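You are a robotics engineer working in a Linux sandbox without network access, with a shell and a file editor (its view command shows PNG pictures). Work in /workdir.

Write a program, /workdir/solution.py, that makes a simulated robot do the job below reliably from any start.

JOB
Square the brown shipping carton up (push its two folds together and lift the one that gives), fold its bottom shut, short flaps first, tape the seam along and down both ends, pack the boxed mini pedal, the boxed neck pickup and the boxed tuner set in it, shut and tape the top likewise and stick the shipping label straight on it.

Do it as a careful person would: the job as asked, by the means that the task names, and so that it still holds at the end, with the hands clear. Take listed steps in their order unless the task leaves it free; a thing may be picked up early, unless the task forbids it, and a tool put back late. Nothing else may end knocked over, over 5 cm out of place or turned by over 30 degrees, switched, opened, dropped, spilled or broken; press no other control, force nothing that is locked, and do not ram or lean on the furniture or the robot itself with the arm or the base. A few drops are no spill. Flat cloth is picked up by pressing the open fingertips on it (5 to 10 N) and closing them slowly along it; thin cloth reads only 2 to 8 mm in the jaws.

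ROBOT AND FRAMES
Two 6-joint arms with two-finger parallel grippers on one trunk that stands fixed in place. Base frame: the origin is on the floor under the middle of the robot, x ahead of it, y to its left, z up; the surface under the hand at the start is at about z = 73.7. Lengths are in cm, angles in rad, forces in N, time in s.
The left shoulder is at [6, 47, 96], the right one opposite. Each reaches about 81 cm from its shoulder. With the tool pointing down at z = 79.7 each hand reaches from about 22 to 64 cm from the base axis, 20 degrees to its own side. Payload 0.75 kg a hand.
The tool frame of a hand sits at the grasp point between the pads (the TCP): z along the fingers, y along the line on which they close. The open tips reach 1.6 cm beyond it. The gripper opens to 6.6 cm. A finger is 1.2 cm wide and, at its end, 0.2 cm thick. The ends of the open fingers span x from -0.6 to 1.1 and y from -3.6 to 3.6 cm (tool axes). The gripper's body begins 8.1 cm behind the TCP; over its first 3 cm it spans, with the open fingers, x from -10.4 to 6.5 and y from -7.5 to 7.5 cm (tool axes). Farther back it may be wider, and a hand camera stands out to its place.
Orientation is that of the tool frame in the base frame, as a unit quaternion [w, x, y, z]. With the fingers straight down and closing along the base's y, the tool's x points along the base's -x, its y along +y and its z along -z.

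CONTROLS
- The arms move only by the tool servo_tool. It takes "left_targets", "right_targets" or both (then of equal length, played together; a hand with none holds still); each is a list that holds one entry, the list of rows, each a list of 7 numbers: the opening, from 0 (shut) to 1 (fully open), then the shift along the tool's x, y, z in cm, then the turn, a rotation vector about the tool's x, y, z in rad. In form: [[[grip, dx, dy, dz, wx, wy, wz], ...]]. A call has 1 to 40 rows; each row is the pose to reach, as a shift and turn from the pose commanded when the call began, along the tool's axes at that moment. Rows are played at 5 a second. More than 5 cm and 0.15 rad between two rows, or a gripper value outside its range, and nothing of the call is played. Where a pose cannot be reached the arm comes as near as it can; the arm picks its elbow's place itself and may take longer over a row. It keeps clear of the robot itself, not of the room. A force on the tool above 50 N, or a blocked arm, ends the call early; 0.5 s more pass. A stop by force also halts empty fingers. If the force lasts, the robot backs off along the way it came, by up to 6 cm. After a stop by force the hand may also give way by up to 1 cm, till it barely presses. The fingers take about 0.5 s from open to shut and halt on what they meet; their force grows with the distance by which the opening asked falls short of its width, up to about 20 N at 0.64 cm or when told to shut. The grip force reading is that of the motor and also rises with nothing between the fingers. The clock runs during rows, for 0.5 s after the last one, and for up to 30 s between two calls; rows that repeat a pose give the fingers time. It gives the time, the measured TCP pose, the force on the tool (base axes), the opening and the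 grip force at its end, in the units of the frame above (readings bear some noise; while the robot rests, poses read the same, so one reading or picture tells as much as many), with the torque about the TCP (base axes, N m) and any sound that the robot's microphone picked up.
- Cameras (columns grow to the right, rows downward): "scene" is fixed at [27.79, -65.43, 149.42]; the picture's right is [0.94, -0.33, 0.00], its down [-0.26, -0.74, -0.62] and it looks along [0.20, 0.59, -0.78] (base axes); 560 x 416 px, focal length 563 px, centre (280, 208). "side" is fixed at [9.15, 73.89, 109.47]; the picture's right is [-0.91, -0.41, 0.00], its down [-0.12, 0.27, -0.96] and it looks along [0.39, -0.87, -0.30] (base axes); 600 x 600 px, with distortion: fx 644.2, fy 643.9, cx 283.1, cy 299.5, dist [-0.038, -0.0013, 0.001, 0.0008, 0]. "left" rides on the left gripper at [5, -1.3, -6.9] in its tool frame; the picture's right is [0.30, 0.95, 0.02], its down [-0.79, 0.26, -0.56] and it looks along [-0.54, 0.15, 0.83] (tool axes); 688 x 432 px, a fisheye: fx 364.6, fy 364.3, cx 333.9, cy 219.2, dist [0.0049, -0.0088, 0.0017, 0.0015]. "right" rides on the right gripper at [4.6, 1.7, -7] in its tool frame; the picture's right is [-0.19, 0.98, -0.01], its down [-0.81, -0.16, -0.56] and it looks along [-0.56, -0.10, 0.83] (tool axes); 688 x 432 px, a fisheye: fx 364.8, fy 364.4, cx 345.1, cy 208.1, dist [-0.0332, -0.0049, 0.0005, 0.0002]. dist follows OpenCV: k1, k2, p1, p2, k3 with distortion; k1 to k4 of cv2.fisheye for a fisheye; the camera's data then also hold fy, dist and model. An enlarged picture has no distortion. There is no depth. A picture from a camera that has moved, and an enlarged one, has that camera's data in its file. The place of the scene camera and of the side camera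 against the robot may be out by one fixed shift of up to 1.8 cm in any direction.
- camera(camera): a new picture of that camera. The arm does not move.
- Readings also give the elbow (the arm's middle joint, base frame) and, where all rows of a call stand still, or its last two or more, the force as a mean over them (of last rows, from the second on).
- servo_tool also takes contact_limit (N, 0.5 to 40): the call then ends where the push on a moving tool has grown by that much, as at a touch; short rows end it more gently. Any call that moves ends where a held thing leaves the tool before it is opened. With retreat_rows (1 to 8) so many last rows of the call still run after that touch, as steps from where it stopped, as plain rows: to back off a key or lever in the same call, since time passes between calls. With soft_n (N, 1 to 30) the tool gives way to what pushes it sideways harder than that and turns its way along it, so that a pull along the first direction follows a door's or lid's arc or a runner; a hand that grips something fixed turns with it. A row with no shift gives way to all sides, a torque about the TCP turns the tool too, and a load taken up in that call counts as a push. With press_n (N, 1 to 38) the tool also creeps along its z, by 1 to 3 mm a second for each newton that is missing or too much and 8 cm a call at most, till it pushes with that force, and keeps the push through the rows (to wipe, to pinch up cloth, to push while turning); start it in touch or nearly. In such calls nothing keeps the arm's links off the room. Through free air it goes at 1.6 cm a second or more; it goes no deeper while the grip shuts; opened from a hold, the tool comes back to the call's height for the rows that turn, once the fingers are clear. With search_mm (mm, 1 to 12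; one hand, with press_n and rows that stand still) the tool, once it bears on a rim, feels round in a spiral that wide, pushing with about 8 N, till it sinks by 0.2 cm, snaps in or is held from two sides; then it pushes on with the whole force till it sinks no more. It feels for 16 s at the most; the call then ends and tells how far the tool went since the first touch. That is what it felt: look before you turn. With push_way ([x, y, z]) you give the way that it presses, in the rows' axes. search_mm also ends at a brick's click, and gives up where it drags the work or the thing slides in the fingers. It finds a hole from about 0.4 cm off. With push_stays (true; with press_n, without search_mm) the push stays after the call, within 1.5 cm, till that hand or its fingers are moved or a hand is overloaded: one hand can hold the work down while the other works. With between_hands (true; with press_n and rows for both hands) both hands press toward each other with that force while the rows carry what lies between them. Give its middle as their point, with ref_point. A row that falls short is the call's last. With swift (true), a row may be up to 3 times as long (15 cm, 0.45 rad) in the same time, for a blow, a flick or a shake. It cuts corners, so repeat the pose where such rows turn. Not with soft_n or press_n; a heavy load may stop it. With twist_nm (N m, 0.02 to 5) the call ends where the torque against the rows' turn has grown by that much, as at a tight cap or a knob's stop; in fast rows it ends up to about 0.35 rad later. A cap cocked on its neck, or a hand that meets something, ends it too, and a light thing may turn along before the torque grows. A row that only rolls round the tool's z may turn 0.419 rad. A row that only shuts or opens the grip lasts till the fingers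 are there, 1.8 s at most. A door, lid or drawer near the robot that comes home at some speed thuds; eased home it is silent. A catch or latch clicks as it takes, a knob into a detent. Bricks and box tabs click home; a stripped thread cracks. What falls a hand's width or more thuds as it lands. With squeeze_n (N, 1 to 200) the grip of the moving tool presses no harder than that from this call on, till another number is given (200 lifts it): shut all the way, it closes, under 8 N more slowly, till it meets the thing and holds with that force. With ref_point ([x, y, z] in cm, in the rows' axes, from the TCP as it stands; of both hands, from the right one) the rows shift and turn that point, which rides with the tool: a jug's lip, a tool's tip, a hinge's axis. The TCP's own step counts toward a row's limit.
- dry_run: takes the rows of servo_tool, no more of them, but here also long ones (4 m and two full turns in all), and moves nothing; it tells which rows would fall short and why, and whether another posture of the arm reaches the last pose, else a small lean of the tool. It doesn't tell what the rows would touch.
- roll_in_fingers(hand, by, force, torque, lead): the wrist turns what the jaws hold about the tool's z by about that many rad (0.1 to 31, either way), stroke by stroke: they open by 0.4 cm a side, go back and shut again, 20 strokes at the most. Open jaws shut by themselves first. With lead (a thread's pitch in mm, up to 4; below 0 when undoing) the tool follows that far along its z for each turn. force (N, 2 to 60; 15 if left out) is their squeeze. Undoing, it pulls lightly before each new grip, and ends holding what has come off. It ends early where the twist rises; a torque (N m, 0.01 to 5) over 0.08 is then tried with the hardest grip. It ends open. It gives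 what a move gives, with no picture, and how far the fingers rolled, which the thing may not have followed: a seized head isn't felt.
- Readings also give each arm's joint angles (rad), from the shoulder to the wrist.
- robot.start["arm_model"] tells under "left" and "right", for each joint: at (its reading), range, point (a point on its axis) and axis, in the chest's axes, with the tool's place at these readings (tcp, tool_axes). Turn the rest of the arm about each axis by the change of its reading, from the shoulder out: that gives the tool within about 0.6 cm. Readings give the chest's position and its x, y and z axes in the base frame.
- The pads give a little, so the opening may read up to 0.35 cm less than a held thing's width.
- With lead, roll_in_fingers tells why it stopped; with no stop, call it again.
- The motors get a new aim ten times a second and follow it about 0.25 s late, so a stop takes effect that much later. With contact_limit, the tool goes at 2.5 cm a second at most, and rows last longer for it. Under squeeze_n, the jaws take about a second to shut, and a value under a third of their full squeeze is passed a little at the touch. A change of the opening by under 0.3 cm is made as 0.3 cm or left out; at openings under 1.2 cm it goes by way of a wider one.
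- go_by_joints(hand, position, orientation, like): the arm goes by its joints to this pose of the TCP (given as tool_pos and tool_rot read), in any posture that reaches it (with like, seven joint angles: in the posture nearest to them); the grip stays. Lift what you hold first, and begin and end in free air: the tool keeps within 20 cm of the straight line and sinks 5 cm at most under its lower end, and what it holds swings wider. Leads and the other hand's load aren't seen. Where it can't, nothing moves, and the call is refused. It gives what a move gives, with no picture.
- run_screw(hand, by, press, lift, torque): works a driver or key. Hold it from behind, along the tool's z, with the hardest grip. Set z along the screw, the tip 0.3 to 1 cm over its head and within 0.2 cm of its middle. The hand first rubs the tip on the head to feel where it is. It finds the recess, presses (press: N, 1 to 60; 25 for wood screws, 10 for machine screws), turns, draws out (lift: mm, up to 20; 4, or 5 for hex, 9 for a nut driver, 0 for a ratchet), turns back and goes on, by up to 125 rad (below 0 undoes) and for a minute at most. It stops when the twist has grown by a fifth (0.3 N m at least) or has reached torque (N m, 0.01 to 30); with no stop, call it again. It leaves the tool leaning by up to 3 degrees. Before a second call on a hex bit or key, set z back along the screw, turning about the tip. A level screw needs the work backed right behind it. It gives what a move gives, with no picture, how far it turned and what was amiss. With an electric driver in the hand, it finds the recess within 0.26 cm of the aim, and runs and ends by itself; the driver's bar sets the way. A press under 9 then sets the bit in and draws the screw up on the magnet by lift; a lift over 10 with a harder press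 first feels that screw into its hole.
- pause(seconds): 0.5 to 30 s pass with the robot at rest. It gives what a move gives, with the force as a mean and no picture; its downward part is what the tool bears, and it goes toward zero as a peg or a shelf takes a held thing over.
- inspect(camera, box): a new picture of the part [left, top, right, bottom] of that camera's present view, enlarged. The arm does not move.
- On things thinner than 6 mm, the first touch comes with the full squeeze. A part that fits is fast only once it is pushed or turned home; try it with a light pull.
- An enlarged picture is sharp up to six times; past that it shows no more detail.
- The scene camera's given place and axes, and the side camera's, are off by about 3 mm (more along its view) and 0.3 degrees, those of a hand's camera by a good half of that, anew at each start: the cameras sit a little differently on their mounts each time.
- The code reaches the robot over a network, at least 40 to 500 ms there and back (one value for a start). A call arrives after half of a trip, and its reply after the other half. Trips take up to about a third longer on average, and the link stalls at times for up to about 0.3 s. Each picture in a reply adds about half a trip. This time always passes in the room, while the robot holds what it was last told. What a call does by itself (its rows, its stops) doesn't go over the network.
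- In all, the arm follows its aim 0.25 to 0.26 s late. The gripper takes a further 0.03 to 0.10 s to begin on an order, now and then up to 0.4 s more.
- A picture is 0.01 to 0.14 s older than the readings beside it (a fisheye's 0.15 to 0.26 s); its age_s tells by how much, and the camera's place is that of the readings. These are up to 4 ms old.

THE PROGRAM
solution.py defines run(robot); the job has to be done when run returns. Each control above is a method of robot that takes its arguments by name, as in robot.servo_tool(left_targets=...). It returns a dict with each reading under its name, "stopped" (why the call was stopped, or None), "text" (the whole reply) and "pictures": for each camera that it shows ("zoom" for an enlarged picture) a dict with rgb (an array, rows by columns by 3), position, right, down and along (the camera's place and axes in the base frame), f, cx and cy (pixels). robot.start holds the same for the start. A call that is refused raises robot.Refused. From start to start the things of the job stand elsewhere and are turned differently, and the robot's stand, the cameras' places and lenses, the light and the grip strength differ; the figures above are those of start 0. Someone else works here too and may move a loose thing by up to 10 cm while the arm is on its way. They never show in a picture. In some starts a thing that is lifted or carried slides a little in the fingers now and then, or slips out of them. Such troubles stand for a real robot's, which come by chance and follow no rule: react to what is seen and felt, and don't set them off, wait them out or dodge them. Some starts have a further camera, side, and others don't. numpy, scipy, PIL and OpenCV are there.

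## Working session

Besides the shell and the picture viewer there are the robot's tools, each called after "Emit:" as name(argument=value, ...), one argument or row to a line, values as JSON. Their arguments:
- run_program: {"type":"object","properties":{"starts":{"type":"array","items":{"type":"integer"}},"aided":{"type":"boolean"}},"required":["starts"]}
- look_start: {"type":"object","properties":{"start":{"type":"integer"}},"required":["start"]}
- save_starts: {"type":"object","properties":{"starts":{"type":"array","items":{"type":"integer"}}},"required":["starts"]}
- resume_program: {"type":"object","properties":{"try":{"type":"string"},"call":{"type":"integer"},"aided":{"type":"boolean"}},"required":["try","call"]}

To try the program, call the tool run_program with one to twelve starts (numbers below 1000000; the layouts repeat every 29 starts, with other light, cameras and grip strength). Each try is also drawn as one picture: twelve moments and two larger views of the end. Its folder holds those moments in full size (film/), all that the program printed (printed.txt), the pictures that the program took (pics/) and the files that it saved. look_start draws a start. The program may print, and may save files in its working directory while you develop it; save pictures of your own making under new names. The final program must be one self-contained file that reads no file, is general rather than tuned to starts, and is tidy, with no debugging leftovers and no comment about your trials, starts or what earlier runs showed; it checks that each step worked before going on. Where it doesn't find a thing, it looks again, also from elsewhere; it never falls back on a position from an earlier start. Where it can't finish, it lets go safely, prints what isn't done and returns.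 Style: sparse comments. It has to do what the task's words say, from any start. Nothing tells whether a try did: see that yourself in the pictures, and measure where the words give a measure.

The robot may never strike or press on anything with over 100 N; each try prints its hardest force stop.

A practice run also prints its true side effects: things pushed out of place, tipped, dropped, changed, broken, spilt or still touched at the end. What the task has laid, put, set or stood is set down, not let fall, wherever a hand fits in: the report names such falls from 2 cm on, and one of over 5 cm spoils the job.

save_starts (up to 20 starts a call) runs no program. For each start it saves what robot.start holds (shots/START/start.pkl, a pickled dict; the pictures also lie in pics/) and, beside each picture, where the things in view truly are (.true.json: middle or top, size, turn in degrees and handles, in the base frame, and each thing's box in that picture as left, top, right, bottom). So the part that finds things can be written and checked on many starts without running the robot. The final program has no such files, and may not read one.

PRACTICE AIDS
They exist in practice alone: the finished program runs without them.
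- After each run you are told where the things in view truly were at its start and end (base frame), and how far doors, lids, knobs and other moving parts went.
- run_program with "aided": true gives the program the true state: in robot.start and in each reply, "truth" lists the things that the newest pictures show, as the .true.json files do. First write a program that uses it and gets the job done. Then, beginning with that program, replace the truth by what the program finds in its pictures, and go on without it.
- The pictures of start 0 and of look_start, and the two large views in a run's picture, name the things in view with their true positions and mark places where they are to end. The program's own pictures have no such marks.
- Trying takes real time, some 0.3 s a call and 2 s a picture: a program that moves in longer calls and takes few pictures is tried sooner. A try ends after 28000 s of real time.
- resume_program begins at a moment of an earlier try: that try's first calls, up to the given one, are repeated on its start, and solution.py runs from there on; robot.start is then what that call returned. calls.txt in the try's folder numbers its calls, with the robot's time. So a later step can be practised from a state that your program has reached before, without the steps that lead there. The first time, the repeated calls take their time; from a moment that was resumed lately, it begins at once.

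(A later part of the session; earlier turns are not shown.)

```bash
cd /workdir && cat src/d_see.py src/e_bench.py
```

```text
# ---------------------------------------------------------------- shapes and how they are found

LONG, SHORT, WALL, FLAP, BOARD = 24.0, 17.0, 10.1, 8.55, 0.36
END, SIDE = LONG / 2 + BOARD, SHORT / 2 + BOARD
BOXES = {"mini pedal": vec(10.8, 5.5, 4.2), "neck pickup": vec(10.0, 5.2, 3.6), "tuner set": vec(11.2, 5.0, 3.8)}
BOX_TINTS = {"mini pedal": "orange", "neck pickup": "blue", "tuner set": "green"}
LABEL, FEEDER = vec(11.4, 7.6, 0), vec(10.6, 12, 7.5)
ROLL, ROLLER, ROLLER_RADIUS, HANDLE = vec(3.6, 0.86), vec(14.0, -5.22, 0), 1.25, vec(-5.3, -1.87, -1.0)


class Shape(namedtuple("Shape", "lines panels")):
    """Edges, each with its two ends, and the parallelograms that can hide them, each with its four corners."""

    def placed(self, frame):
        return Shape(frame.world(self.lines), frame.world(self.panels))

    def points(self, slide=0.0):
        shares = (np.arange(10) + 0.5 + slide)[:, None, None] / 10
        return (self.lines[:, 0] + shares * (self.lines[:, 1] - self.lines[:, 0])).reshape(-1, 3)

    def hides(self, points, eye):
        corner, a, b = self.panels[:, 0], self.panels[:, 1] - self.panels[:, 0], self.panels[:, 3] - self.panels[:, 0]
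        axes = np.linalg.inv(np.stack([a, b, np.cross(a, b)], 1))
        start, end = (eye - corner)[:, None] @ axes, (points + 0.4 * unit(eye - points) - corner[:, None]) @ axes
        share = start[..., 2:] / (start[..., 2:] - end[..., 2:] + 1e-12)
        crossing = np.concatenate([(start + share * (end - start))[..., :2], share], -1)
        return ((crossing > 0) & (crossing < 1)).all(-1).any(0)


def ring(corners):
    return np.stack([corners, np.roll(corners, -1, -2)], -2).reshape(-1, 2, 3)


def bare(lines):
    return Shape(np.array(lines, float), np.zeros((0, 4, 3)))


def panelled(*panels):
    return Shape(ring(np.array(panels, float)), np.array(panels, float))


def rectangle(x0, x1, y0, y1, z=0.0):
    return np.array([(x1, y0, z), (x1, y1, z), (x0, y1, z), (x0, y0, z)], float)


def circle(x, y, z, radius, sides=14):
    return np.array([vec(x, y, z) + Rz(a) @ X * radius * (1 + 3.3 / sides**2) for a in np.arange(sides) * 2 * PI / sides])


def sides(foot, height):
    return [(a, b, b + height * UP, a + height * UP) for a, b in ring(foot)]


def block(foot, height):
    return panelled(foot, foot + height * UP, *sides(foot, height))


def joined(*shapes):
    return Shape(*map(np.concatenate, zip(*shapes)))


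def box_shape(size):
    return block(rectangle(-0.5, 0.5, -0.5, 0.5, -0.5) * size, size[2])


def carton_shape(rim, skew, flaps):
    """Walls up to the rim, and flaps folded in by so many degrees: the far, the left, the near and the right one."""
    foot = rectangle(0.08 - END, END - 0.08, 0.08 - SIDE, SIDE - 0.08)
    foot = foot * (1, np.cos(skew), 0) + np.outer(foot[:, 1], X) * np.sin(skew)
    walls, leaves = [], []
    for (a, b), hinge, angle in zip(ring(foot), (rim - BOARD, rim) * 2, rad(flaps)):
        c, d, along = b + hinge * UP, a + hinge * UP, unit(b - a)
        flap = FLAP * np.cos(angle) * UP + (FLAP + BOARD / 2) * np.sin(angle) * vec(-along[1], along[0], 0)
        walls.append((a, b, c, d))
        leaves.append((d + 0.3 * along, c - 0.3 * along, c - 0.3 * along + flap, d + 0.3 * along + flap))
    return panelled(*walls, *leaves)


def gun_shape():
    plate = np.c_[[(-4, -3.4), (-4, 2.35), (6.6, 2.35), (14.2, -4.5), (13.6, -5.35)], [-2.95] * 5]
    strip = sides(vec((8.3, 3.45, -2.4), (12.85, -5.5, -2.4)), 4.8)[0]
    rims = [circle(*ROLL, z, radius) for z in (-2.4, 2.4) for radius in (5.42, 3.7)]
    lines = [ring(corners) for corners in rims + [plate, circle(*ROLLER[:2], 2.55, ROLLER_RADIUS, 6)]]
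    panels = ([(a, b, c, a + c - b) for a, b, c in (plate[:3], plate[2:])] + [rectangle(-2, 9, -4, 0, -2.95)]
              + sides(circle(*ROLL, -2.4, 5.1), 4.8) + [circle(*ROLL, z, 5, 12)[k::3] for k in range(3) for z in (-2.4, 2.4)])
    return joined(Shape(np.concatenate(lines), np.array(panels)), panelled(strip),
                  block(rectangle(-15.25, -2.4, -2.8, -0.95, -1.8), 3.15))


def drooping_label():
    left, right = (vec(*[(x, y, -0.02 * max(x + 4.5, 0)**2) for x in np.linspace(-5.7, 5.7, 4)]) for y in (3.8, -3.8))
    return bare(ring(np.r_[left, right[::-1]]))


class Posture(namedtuple("Posture", "rim shift turn")):
    """How the erected carton rests on the bench."""

    def shape(self, frame, skew, flaps):
        return carton_shape(self.rim, skew, flaps).placed(frame.then(Frame(vec(*self.shift), rot(self.turn))))


LYING = Posture(FLAP + WALL, (-FLAP - WALL / 2, 0, SIDE), (2 * PI / 27**0.5,) * 3)
INVERTED = Posture(FLAP + WALL, (0, 0, 0), (0, 0, 0))
ON_END = Posture(WALL + 0.24, (0, 0, END), (0, PI / 2, 0))
UPRIGHT = Posture(WALL + 0.24, (0, 0, 0), (0, 0, 0))
OPEN, HALF_SHUT, FOLDED, SHUT = (0, 0, 0, 0), (90, 0, 90, 0), (90, 49, 90, 49), (90, 90, 90, 90)

GUN_SHAPE = gun_shape()
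FLAT_SHAPE = panelled(*[[(13.6, -5.1, 1.3), (13.6, y, z), (-13.6, y, z), (-13.6, -5.1, 1.3)]
                        for y, z in ((-29.15, 1.15), (12.15, 0.55))])
EDGE_SHAPE = bare([[(0, y, 0), (0, y + 20, 0)] for y in range(-50, 50, 20)])
TAPE_SHAPE = bare(ring(rectangle(-END, END, -2.4, 2.4))[1::2])
LABEL_SHAPE = panelled(rectangle(-0.5, 0.5, -0.5, 0.5) * LABEL)
FEEDER_SHAPE = joined(LABEL_SHAPE, block(rectangle(-2.1, 8.5, -6, 6, -0.1), -FEEDER[2]))


def matcher(views, shape, blur):
    """A function that tells how well the shape's points, moved a little, lie on edges in the pictures."""
    points, ahead, terms = shape.points(), shape.points(0.1), []
    stride = np.clip(0.25 * blur // norm(ahead - points), 1, 10)
    used = np.flatnonzero(np.arange(len(points)) // len(shape.lines) % stride == stride // 2)
    for view in views:
        seen = used[view.shows(points[used]) & ~shape.hides(points[used], view.p)]
        if len(seen):
            along = 10 * stride[seen, None] * (view.project(ahead[seen]) - view.project(points[seen]))
            octave = int(np.clip(np.log2(blur * view.focal[0] / norm(points[seen] - view.p).mean()), 0, 4))
            terms.append((view, seen, octave, np.arctan2(along[:, 1], along[:, 0]) % PI * 12 / PI, norm(along)))
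    total = 100 * (60 + sum(term[-1].sum() for term in terms))

    def score(moved):
        gathered = np.zeros(moved.shape[:-2])
        for view, seen, octave, direction, length in terms:
            pixels = view.project(moved[..., seen, :]) / 2**octave
            where = np.broadcast_arrays(pixels[..., 1], pixels[..., 0], direction)
            gathered = gathered + map_coordinates(view.edges(octave), where, float, order=1) @ length
        return gathered / total

    return score


def support(views, shape, blur=0.2):
    return matcher(views, shape, blur)(shape.points())


def evidence(views, shape):
    """The support of a shape, which counts for less if no picture shows most of it."""
    return support(views, shape) * min(1, max(view.shows(shape.points()).mean() for view in views) / 0.6)


def refine(views, model, start, spread, blurs=(0.8, 0.4, 0.2, 0.1)):
    """Moves the model's values, each of which may be out by about its spread, till its edges fit best."""
    x, spread = np.zeros(len(start)), vec(*spread)
    for blur in blurs:
        score = matcher(views, model(start + x * spread), blur)
        x = blur * minimize(lambda u: 0.003 * blur**2 * u @ u - score(model(start + blur * u * spread).points()),
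                            x / blur, method="L-BFGS-B", bounds=[(u - 2.5, u + 2.5) for u in x / blur],
                            options={"eps": 0.03, "maxiter": 12, "maxls": 5, "ftol": 1e-4}).x
    return start + x * spread


def locate(views, model, starts, spread, reach, rate=evidence):
    """Slides the model by its first two values from each start; gives the best fit and its support."""
    def square(steps):
        return level_grid(steps, steps, 0.0).reshape(-1, 3)[:, :2]

    half = reach / np.ceil(reach / 6.5)
    shifts, slides, found = square(np.arange(-half, half + 0.4, 0.8)), np.eye(len(spread))[:2], []
    for start in [s + tile @ slides for tile in square(np.arange(half - reach, reach, 2 * half)) for s in starts]:
        shape = model(start)
        ways = np.array([model(start + slide).lines[0, 0] - shape.lines[0, 0] for slide in slides])
        scores = matcher(views, shape, 0.9)(shape.points() + (shifts @ ways)[:, None])
        found.append((scores.max(), start + shifts[scores.argmax()] @ slides))
    found.sort(key=lambda entry: -entry[0])
    fits = [refine(views, model, values, spread) for _, values in found[:3] + [(0, starts[len(starts) // 2])]]
    return max(((values, rate(views, model(values))) for values in fits), key=lambda fit: fit[1])


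def patches(views, z):
    """Where, at a height, most of the one-colour pictures show that colour."""
    grid = level_grid(np.arange(16, 82, 0.5), np.arange(-70, 62, 0.5), z)
    samples = [view.sample(grid, view.rgb[..., 0]) for view in views]
    votes = sum((image > 150) & shown for image, shown in samples) / (1.0 + sum(shown for _, shown in samples))
    votes = cv2.GaussianBlur(votes, (0, 0), 4) - cv2.GaussianBlur(votes, (0, 0), 12)
    places = []
    while len(places) < 4 and votes.max() > 0.08:
        places.append(grid[np.unravel_index(votes.argmax(), votes.shape)])
        votes[norm(grid - places[-1]) < 8] = 0
    return places


Sighting = namedtuple("Sighting", "support frame details", defaults=(0.0, None, None))


def best(sightings):
    return max(sightings, key=lambda sighting: sighting.support, default=Sighting())


def level(values):
    return Frame(values[:3], Rz(values[3]))


def find(views, shape, near, reach, turn, slack=0.3, hints=()):
    """A rigid, level shape within a reach and a turn of a frame; slack is how far its height may be out."""
    def model(values):
        return shape.placed(level(values))

    step = 1.1 / norm(shape.lines[..., :2]).mean()
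    starts = [np.r_[near.p, near.yaw + angle] for angle in np.arange(-turn, turn + step, step)]
    values, hinted = locate([*views, *hints], model, starts, (1, 1, slack, step), reach)
    values = refine(views, model, values, (1, 1, slack, step), (0.2, 0.1))
    return Sighting(min(evidence(views, model(values)), 1.3 * hinted), level(values))


def track(views, shape, frame, blurs=(0.4, 0.2, 0.1)):
    """A rigid, level shape that is still about where it was."""
    frame = level(refine(views, lambda values: shape.placed(level(values)), np.r_[frame.p, frame.yaw],
                         (0.7, 0.7, 0.3, 0.06), blurs))
    return Sighting(support(views, shape.placed(frame)), frame)


def find_tinted(views, shape, tint, z, reach, turn, slack):
    hints = [view.only(tint) for view in views]
    return best(find(views, shape, Frame(p, np.eye(3)), reach, turn, slack, hints) for p in patches(hints, z))


def find_box(views, name, table, slack=0.3):
    """A box on its broad or on its narrow side; the details are its size as it lies."""
    found = [find_tinted(views, box_shape(size), BOX_TINTS[name], table + size[2] / 2, 3.2, PI / 2, slack)
             ._replace(details=size) for size in (BOXES[name], BOXES[name][[0, 2, 1]])]
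    return found[int(found[1].support > 1.3 * found[0].support)]


def find_gun(views, table, slack=0.3):
    return find_tinted(views, GUN_SHAPE, "red", table + 3, 6.4, PI, slack)


def find_held(views, shape, tool, held, play):
    """A thing between the pads, where it can slide and pivot; gives its frame in the tool's axes."""
    def shifted(values):
        return Frame(values[[0, 2, 1]], rot(values[3:])).then(held)

    values, fit = locate(views, lambda values: shape.placed(tool.then(shifted(values))),
                         [vec(0, 0, 0, 0, pitch, 0) for pitch in np.arange(-0.42, 0.43, 0.07)],
                         (1, 1, 8 * play, play, 0.1, play), 2.4, support)
    return Sighting(fit, shifted(values))


def find_carton(views, posture, flaps, near, reach):
    """The erected carton in one posture; the details are that, its skew and the angles of its flaps."""
    def model(values, lines=slice(None)):
        shape = posture.shape(level(np.insert(values, 2, near.p[2])), values[3], np.r_[values[4:], flaps][:4])
        return shape._replace(lines=shape.lines[lines])

    spread = (1, 1, 0.08, 0.08)
    starts = [vec(*near.p[:2], near.yaw + angle, 0) for angle in np.arange(-1.5, 1.6, 0.1)]
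    values = locate(views, model, starts, spread, reach)[0]
    values = np.r_[refine(views, lambda v: model(v, slice(16)), values, spread, (0.4, 0.2)), flaps]
    if min(flaps) < 90:
        for k in (1, 3, 0, 2):
            tried = [np.r_[values[:4 + k], angle, values[5 + k:]] for angle in np.arange(-40, 120, 2.5)]
            values = max(tried, key=lambda v: support(views, model(v, slice(17 + 4 * k, 20 + 4 * k)), 0.3)
                         - abs(v[4 + k] - flaps[k]) / 1000)
        values = refine(views, model, values, spread + (7,) * 4, (0.2, 0.1))
    return Sighting(evidence(views, model(values)), level(np.insert(values, 2, near.p[2])), (posture, values[3], values[4:]))


def tape_leg(view, edge):
    """How far the tape, which is more orange than the card, reaches down an end wall from the middle of its edge."""
    def reach(across):
        left, middle, right = (warmth[:, abs(across - y) < half].mean(1) for y, half in ((4, 0.7), (0, 1.3), (-4, 0.7)))
        return 1 + 0.1 * np.argmin(np.r_[middle - np.maximum(left, right) > 0.1, False])

    grid = level_grid(np.arange(-1, -7, -0.1), np.arange(-7.5, 7.55, 0.1), 0.0)[..., ::-1]
    warmth = np.log(view.sample(edge.world(grid))[0] + 8.0) @ (1, 0, -1)
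    return max(reach(grid[0, :, 1] - shift) for shift in np.linspace(-2.8, 2.8, 9))


def clutter(views, table):
    """Points on the left where the pictures do not show bare bench."""
    grid = level_grid(np.arange(16, 66, 0.125), np.arange(6, 60, 0.125), table + 0.2)
    samples = [view.sample(grid, np.log(view.balanced() + 0.03)) for view in views]
    usual = np.median(np.concatenate([image[shown & (grid[..., 0] > 32)] for image, shown in samples]), 0)
    votes = 0
    for image, shown in samples:
        change = cv2.blur(image, (3, 3)) - usual
        light = change.mean(2)
        thin = cv2.morphologyEx(light, cv2.MORPH_BLACKHAT, np.ones((11, 11)))
        odd = (change.std(2) > 0.13) | (light < -0.7) | (thin > 0.25)
        votes = votes + shown * (cv2.dilate(np.uint8(odd), np.ones((5, 5))) - 0.55)
    return grid[::4, ::4][votes[::4, ::4] >= 0]


# ---------------------------------------------------------------- the bench

def outline(x0, x1, y0, y1, step=1.0):
    return np.concatenate([np.linspace(a, b, int(norm(b - a) / step) + 2) for a, b in ring(rectangle(x0, x1, y0, y1))])


GUN_OUTLINE = np.concatenate([outline(-15.4, -2, -3, -0.5), outline(-2, 9, -5, 6.3), outline(9, 15.4, -6.3, 0)])
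FEEDER_OUTLINE = outline(-5, 8.5, -6, 6)
HAND = np.concatenate([outline(x0, x1, -y, y, 2.5) + z * UP for x0, x1, y, z in (
    (-0.6, 1.1, 3.6, 1.6), (-1.8, 2, 4.6, -1.6), (-3, 3, 5.6, -4.9), (4, 6.2, 2.5, -7.4), (4, 6.2, 2.5, -9.4),
    (-2, 2, 7.5, -7.7), (-12.2, 0, 2.3, -9.7), (-12.2, 3, 2.3, -14), (-3, 3, 3, -20))])


def gaps_to(frame, size, points):
    """The distances, seen from above, between a box and some points."""
    return norm(np.maximum(np.abs(frame.local(points)[..., :2]) - size[:2] / 2, 0))


def hand_room(goal, blocks):
    """The least distance between the hand and some blocks, each a frame on the bench and a size."""
    points = goal.frame.world(HAND)
    return min((np.abs(frame.local(points)) - size * (0.5, 0.5, 1)).max(1).min() for frame, size in blocks)


class Bench:
    """Finds the things by looking, and leads the hands over them."""

    SURVEY = [((28, 16, 110), 0, 0), ((40, 16, 106), -1.3, 0), ((46, 30, 104), -1.7, -0.05), ((38, 34, 94), -1.5, 0.7),
              ((30, 34, 108), -0.8, 0.15), ((26, 46, 108), 0, 0.1), ((36, 26, 104), 0.9, -0.1), ((42, 15, 100), 0, -0.1)]

    def __init__(self, robot):
        self.body = Body(robot)
        self.left, self.right = self.arms = self.body.arms
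        self.move, self.look = self.body.move, self.body.look
        self.table = 74.0
        self.boxes, self.sizes, self.lookouts = {}, {}, {}
        self.carton, self.posture, self.skew, self.flaps = None, None, 0.0, OPEN
        self.gun = self.label = self.edge = self.clutter = None

    @property
    def rim(self):
        return self.posture.rim

    def spot(self, xy, yaw=0.0, height=0.0):
        return Frame(vec(*xy[:2], self.table + height), Rz(yaw))

    def between(self, a, b, u):
        return self.spot(a.p + u * (b.p - a.p), a.yaw + u * wrap(b.yaw - a.yaw))

    def both(self, goal):
        return {arm: goal(arm.side) for arm in self.arms}

    def follow(self, steps, speed, **options):
        return self.move({arm: [step[arm] for step in steps] for arm in steps[0]}, speed, **options)

    def safe_height(self, arm, tool):
        """How high the tool has to be for the hand and its load to clear what stands under them."""
        points = tool.world(np.r_[HAND, arm.load])
        ground = np.full(len(points), FEEDER[2] + 2)
        if self.posture:
            corners = self.posture.shape(level(np.zeros(4)), self.skew, self.flaps).lines[:, 0]
            low, high, local = corners.min(0) - 2.5, corners.max(0) + 2.5, self.carton.local(points)
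            ground[((local > low) & (local < high))[:, :2].all(1)] = high[2]
        return tool.p[2] + (self.table + ground - points[:, 2]).max()

    def aside(self, side):
        return Goal(vec(30, 34 * side, self.table + 32), pointing(-0.5 * side, 0), 1.0)

    def unflip(self, arm, goal):
        """Takes a hand up and on to a goal, where its wrist is bent the usual way."""
        self.move({arm: arm.aim.above(self.safe_height(arm, arm.aim.frame))})
        self.body.sweep(arm, arm.solve(*goal.frame))

    def travel(self, goals, hold=0):
        """Takes each arm up as far as needed, across and down to its goal."""
        for _ in range(2):
            for arm in goals:
                if arm.bend < 0:
                    self.unflip(arm, self.aside(arm.side))
            heights = {arm: max(self.safe_height(arm, Frame(*arm.pose(arm.between(arm.aim, goal, u, True))))
                                for u in np.linspace(0, 1, 13)) for arm, goal in goals.items()}
            low = {arm: arm.aim.above(heights[arm]) for arm in goals if arm.aim.p[2] < heights[arm] - 0.3}
            routes = {arm: [goal.above(heights[arm]), goal] for arm, goal in goals.items()}
            if (not low or self.move(low)) and self.move(routes, 20.0, swing=True, hold=hold):
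                return
        raise Failed("an arm was held up on its way")

    def glance(self, goals):
        self.travel({arm: goal.above(self.safe_height(arm, goal.frame)) for arm, goal in goals.items()}, hold=2)
        return [self.look(arm) for arm in goals]

    def look_round(self, arms, shift=(0, 0, 0)):
        return [view for p, azimuth, tilt in self.SURVEY for view in self.glance(
            {arm: Goal(vec(1, arm.side, 1) * np.add(p, shift), pointing(arm.side * azimuth, tilt), 1.0) for arm in arms})]

    def look_at(self, arm, target, turns, distance):
        """Pictures of a point from the arm's own side, turned aside by each of the angles."""
        tilt = 0.3 + np.clip(0.035 * (norm(target - arm.shoulder) - 56), 0, 0.7)
        return [view for turn in turns
                for view in self.glance({arm: gaze(target, arm.bearing(target) + turn, tilt, distance)})]

    def survey(self):
        """Calibrates the arms and finds everything."""
        for arm in self.arms:
            self.body.jump(arm, arm.solve(arm.aim.p + UP, DOWN))
        views = []
        for shift in ((0, 0, 0), (4, 6, 3), (-3, -3, -4)):
            views += self.look_round(self.arms, shift) + [self.look("scene")]
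            if calibrate(self.body, views, self.table + 2) > 0.3 and self.take_stock(views[-17:-1]):
                return
        raise Failed("not all things of the job were found")

    def take_stock(self, views):
        left, right = own = [[view for view in views if view.arm is arm] for arm in self.arms]
        self.left.white, self.right.white = map(white_point, own)
        boxes = {name: find_box(left, name, self.table, 1) for name in BOXES}
        flat = find(views, FLAT_SHAPE, self.spot((42, -6)), 19, 0.6, 1)
        label = find(left, FEEDER_SHAPE, self.spot((56, 20), 0, FEEDER[2]), 19, 0.9, 1)
        gun = find_gun(right, self.table, 1)
        found = [flat, label, gun, *boxes.values()]
        if min(sighting.support for sighting in found) < 0.17:
            return False
        self.carton, self.label, self.gun = flat.frame, label.frame, gun.frame
        for name, box in boxes.items():
            self.boxes[name], self.sizes[name] = box.frame, box.details
        heights = [0, FEEDER[2] + 0.05, 3.05] + [size[2] / 2 for size in self.sizes.values()]
        self.table = np.median([sighting.frame.p[2] - height for sighting, height in zip(found, heights)])
        self.edge = find(views, EDGE_SHAPE, self.spot((23, 0)), 12, 0.3).frame
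        self.clutter = clutter(left, self.table)
        for frame, size in [(self.spot(self.carton.at(0, -8.5, 0), self.carton.yaw), vec(27, 41))] + [
                (self.boxes[name], self.sizes[name]) for name in BOXES]:
            self.clutter = self.clutter[gaps_to(frame, size, self.clutter) > 1.8]
        return True

    def search(self, what, arm, target, finder):
        """Looks where a thing was last seen, then from farther off, then all round."""
        for look in (lambda: self.look_at(arm, target, (0,), 28), lambda: self.look_at(arm, target, (-0.5, 0.4), 38),
                     lambda: self.look_round([arm])):
            sighting = finder(look())
            if sighting.support > 0.25:
                return sighting
        raise Failed(f"the {what} was not found")

    def confirm(self, what, arm, hover, shape, frame):
        """Goes close to a thing and checks from there that it has not been moved; gives its frame."""
        self.travel({arm: hover}, hold=2)
        sighting = track([self.look(arm)], shape, frame)
        if sighting.support < 0.21:
            raise Failed(f"the {what} is not where it was")
        return sighting.frame

    def track_shut_carton(self, views):
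        shape = carton_shape(self.rim, self.skew, SHUT)
        sighting = best(track(views, shape, self.carton, (0.8, 0.4, 0.2, 0.1)[first:]) for first in (0, 1))
        if sighting.support > 0.1:
            self.carton = self.spot(sighting.frame.p, sighting.frame.yaw)

    def see_box(self, name):
        _, self.boxes[name], self.sizes[name] = self.search(
            name, self.left, self.boxes[name].p, lambda views: find_box(views, name, self.table))

    def see_gun(self):
        self.gun = self.search("tape gun", self.right, self.gun.world(HANDLE),
                               lambda views: find_gun(views, self.table)).frame

    def see_label(self):
        self.label = self.search("label", self.left, self.label.p,
                                 lambda views: find(views, FEEDER_SHAPE, self.label, 12, 0.6)).frame

    def see_flat(self):
        for azimuth, tilt, distance in ((1.2, 0.45, 32), (0.6, 0.3, 40), (1.5, 0.7, 44)):
            views = self.glance(self.both(lambda s: gaze(self.carton.at(0, 10 * s - 8.5, 0), -s * azimuth, tilt, distance)))
            sighting = find(views, FLAT_SHAPE, self.carton, 12, 0.6)
            if sighting.support > 0.15:
                self.carton = self.spot(sighting.frame.p, sighting.frame.yaw)
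                return self.carton
        raise Failed("the flat carton was not found")

    def see_carton(self, *states, arms=None):
        """Tells which state the erected carton is in, each a posture, flap angles and a rough yaw; gives the pictures."""
        views = []
        for stations, reach in ((((0.9, 0.55, 46), (1.35, 0.85, 50)), 12), (((1.6, 0.6, 46), (0.5, 0.3, 40)), 24)):
            target = self.carton.at(0, 0, 8)
            for azimuth, tilt, distance in stations:
                views += self.glance({arm: gaze(target, -arm.side * azimuth, tilt, distance) for arm in arms or self.arms})
            sighting = best(find_carton(views, posture, flaps, self.spot(target, yaw), reach)
                            for posture, flaps, yaw in states)
            if sighting.support > 0.13:
                _, self.carton, (self.posture, self.skew, self.flaps) = sighting
                self.lookouts = {view.arm: (view.arm.aim, self.carton_support(view)) for view in views}
                return views
        raise Failed("the carton was not found")

    def carton_support(self, view):
        return support([view], self.posture.shape(self.carton, self.skew, self.flaps), 0.3)

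    def carton_unmoved(self, arm):
        """Looks again from where the carton was last seen."""
        goal, before = self.lookouts[arm]
        return self.carton_support(*self.glance({arm: goal})) > 0.6 * before

    def see_held(self, what, arm, views, shape, held, play):
        """Where a thing sits in the hand; play is how much it can twist between the pads."""
        sighting = find_held(views, shape, arm.now.frame, held, play)
        if sighting.support < 0.22:
            raise Failed(f"the {what} was not seen in the hand")
        return sighting.frame
```

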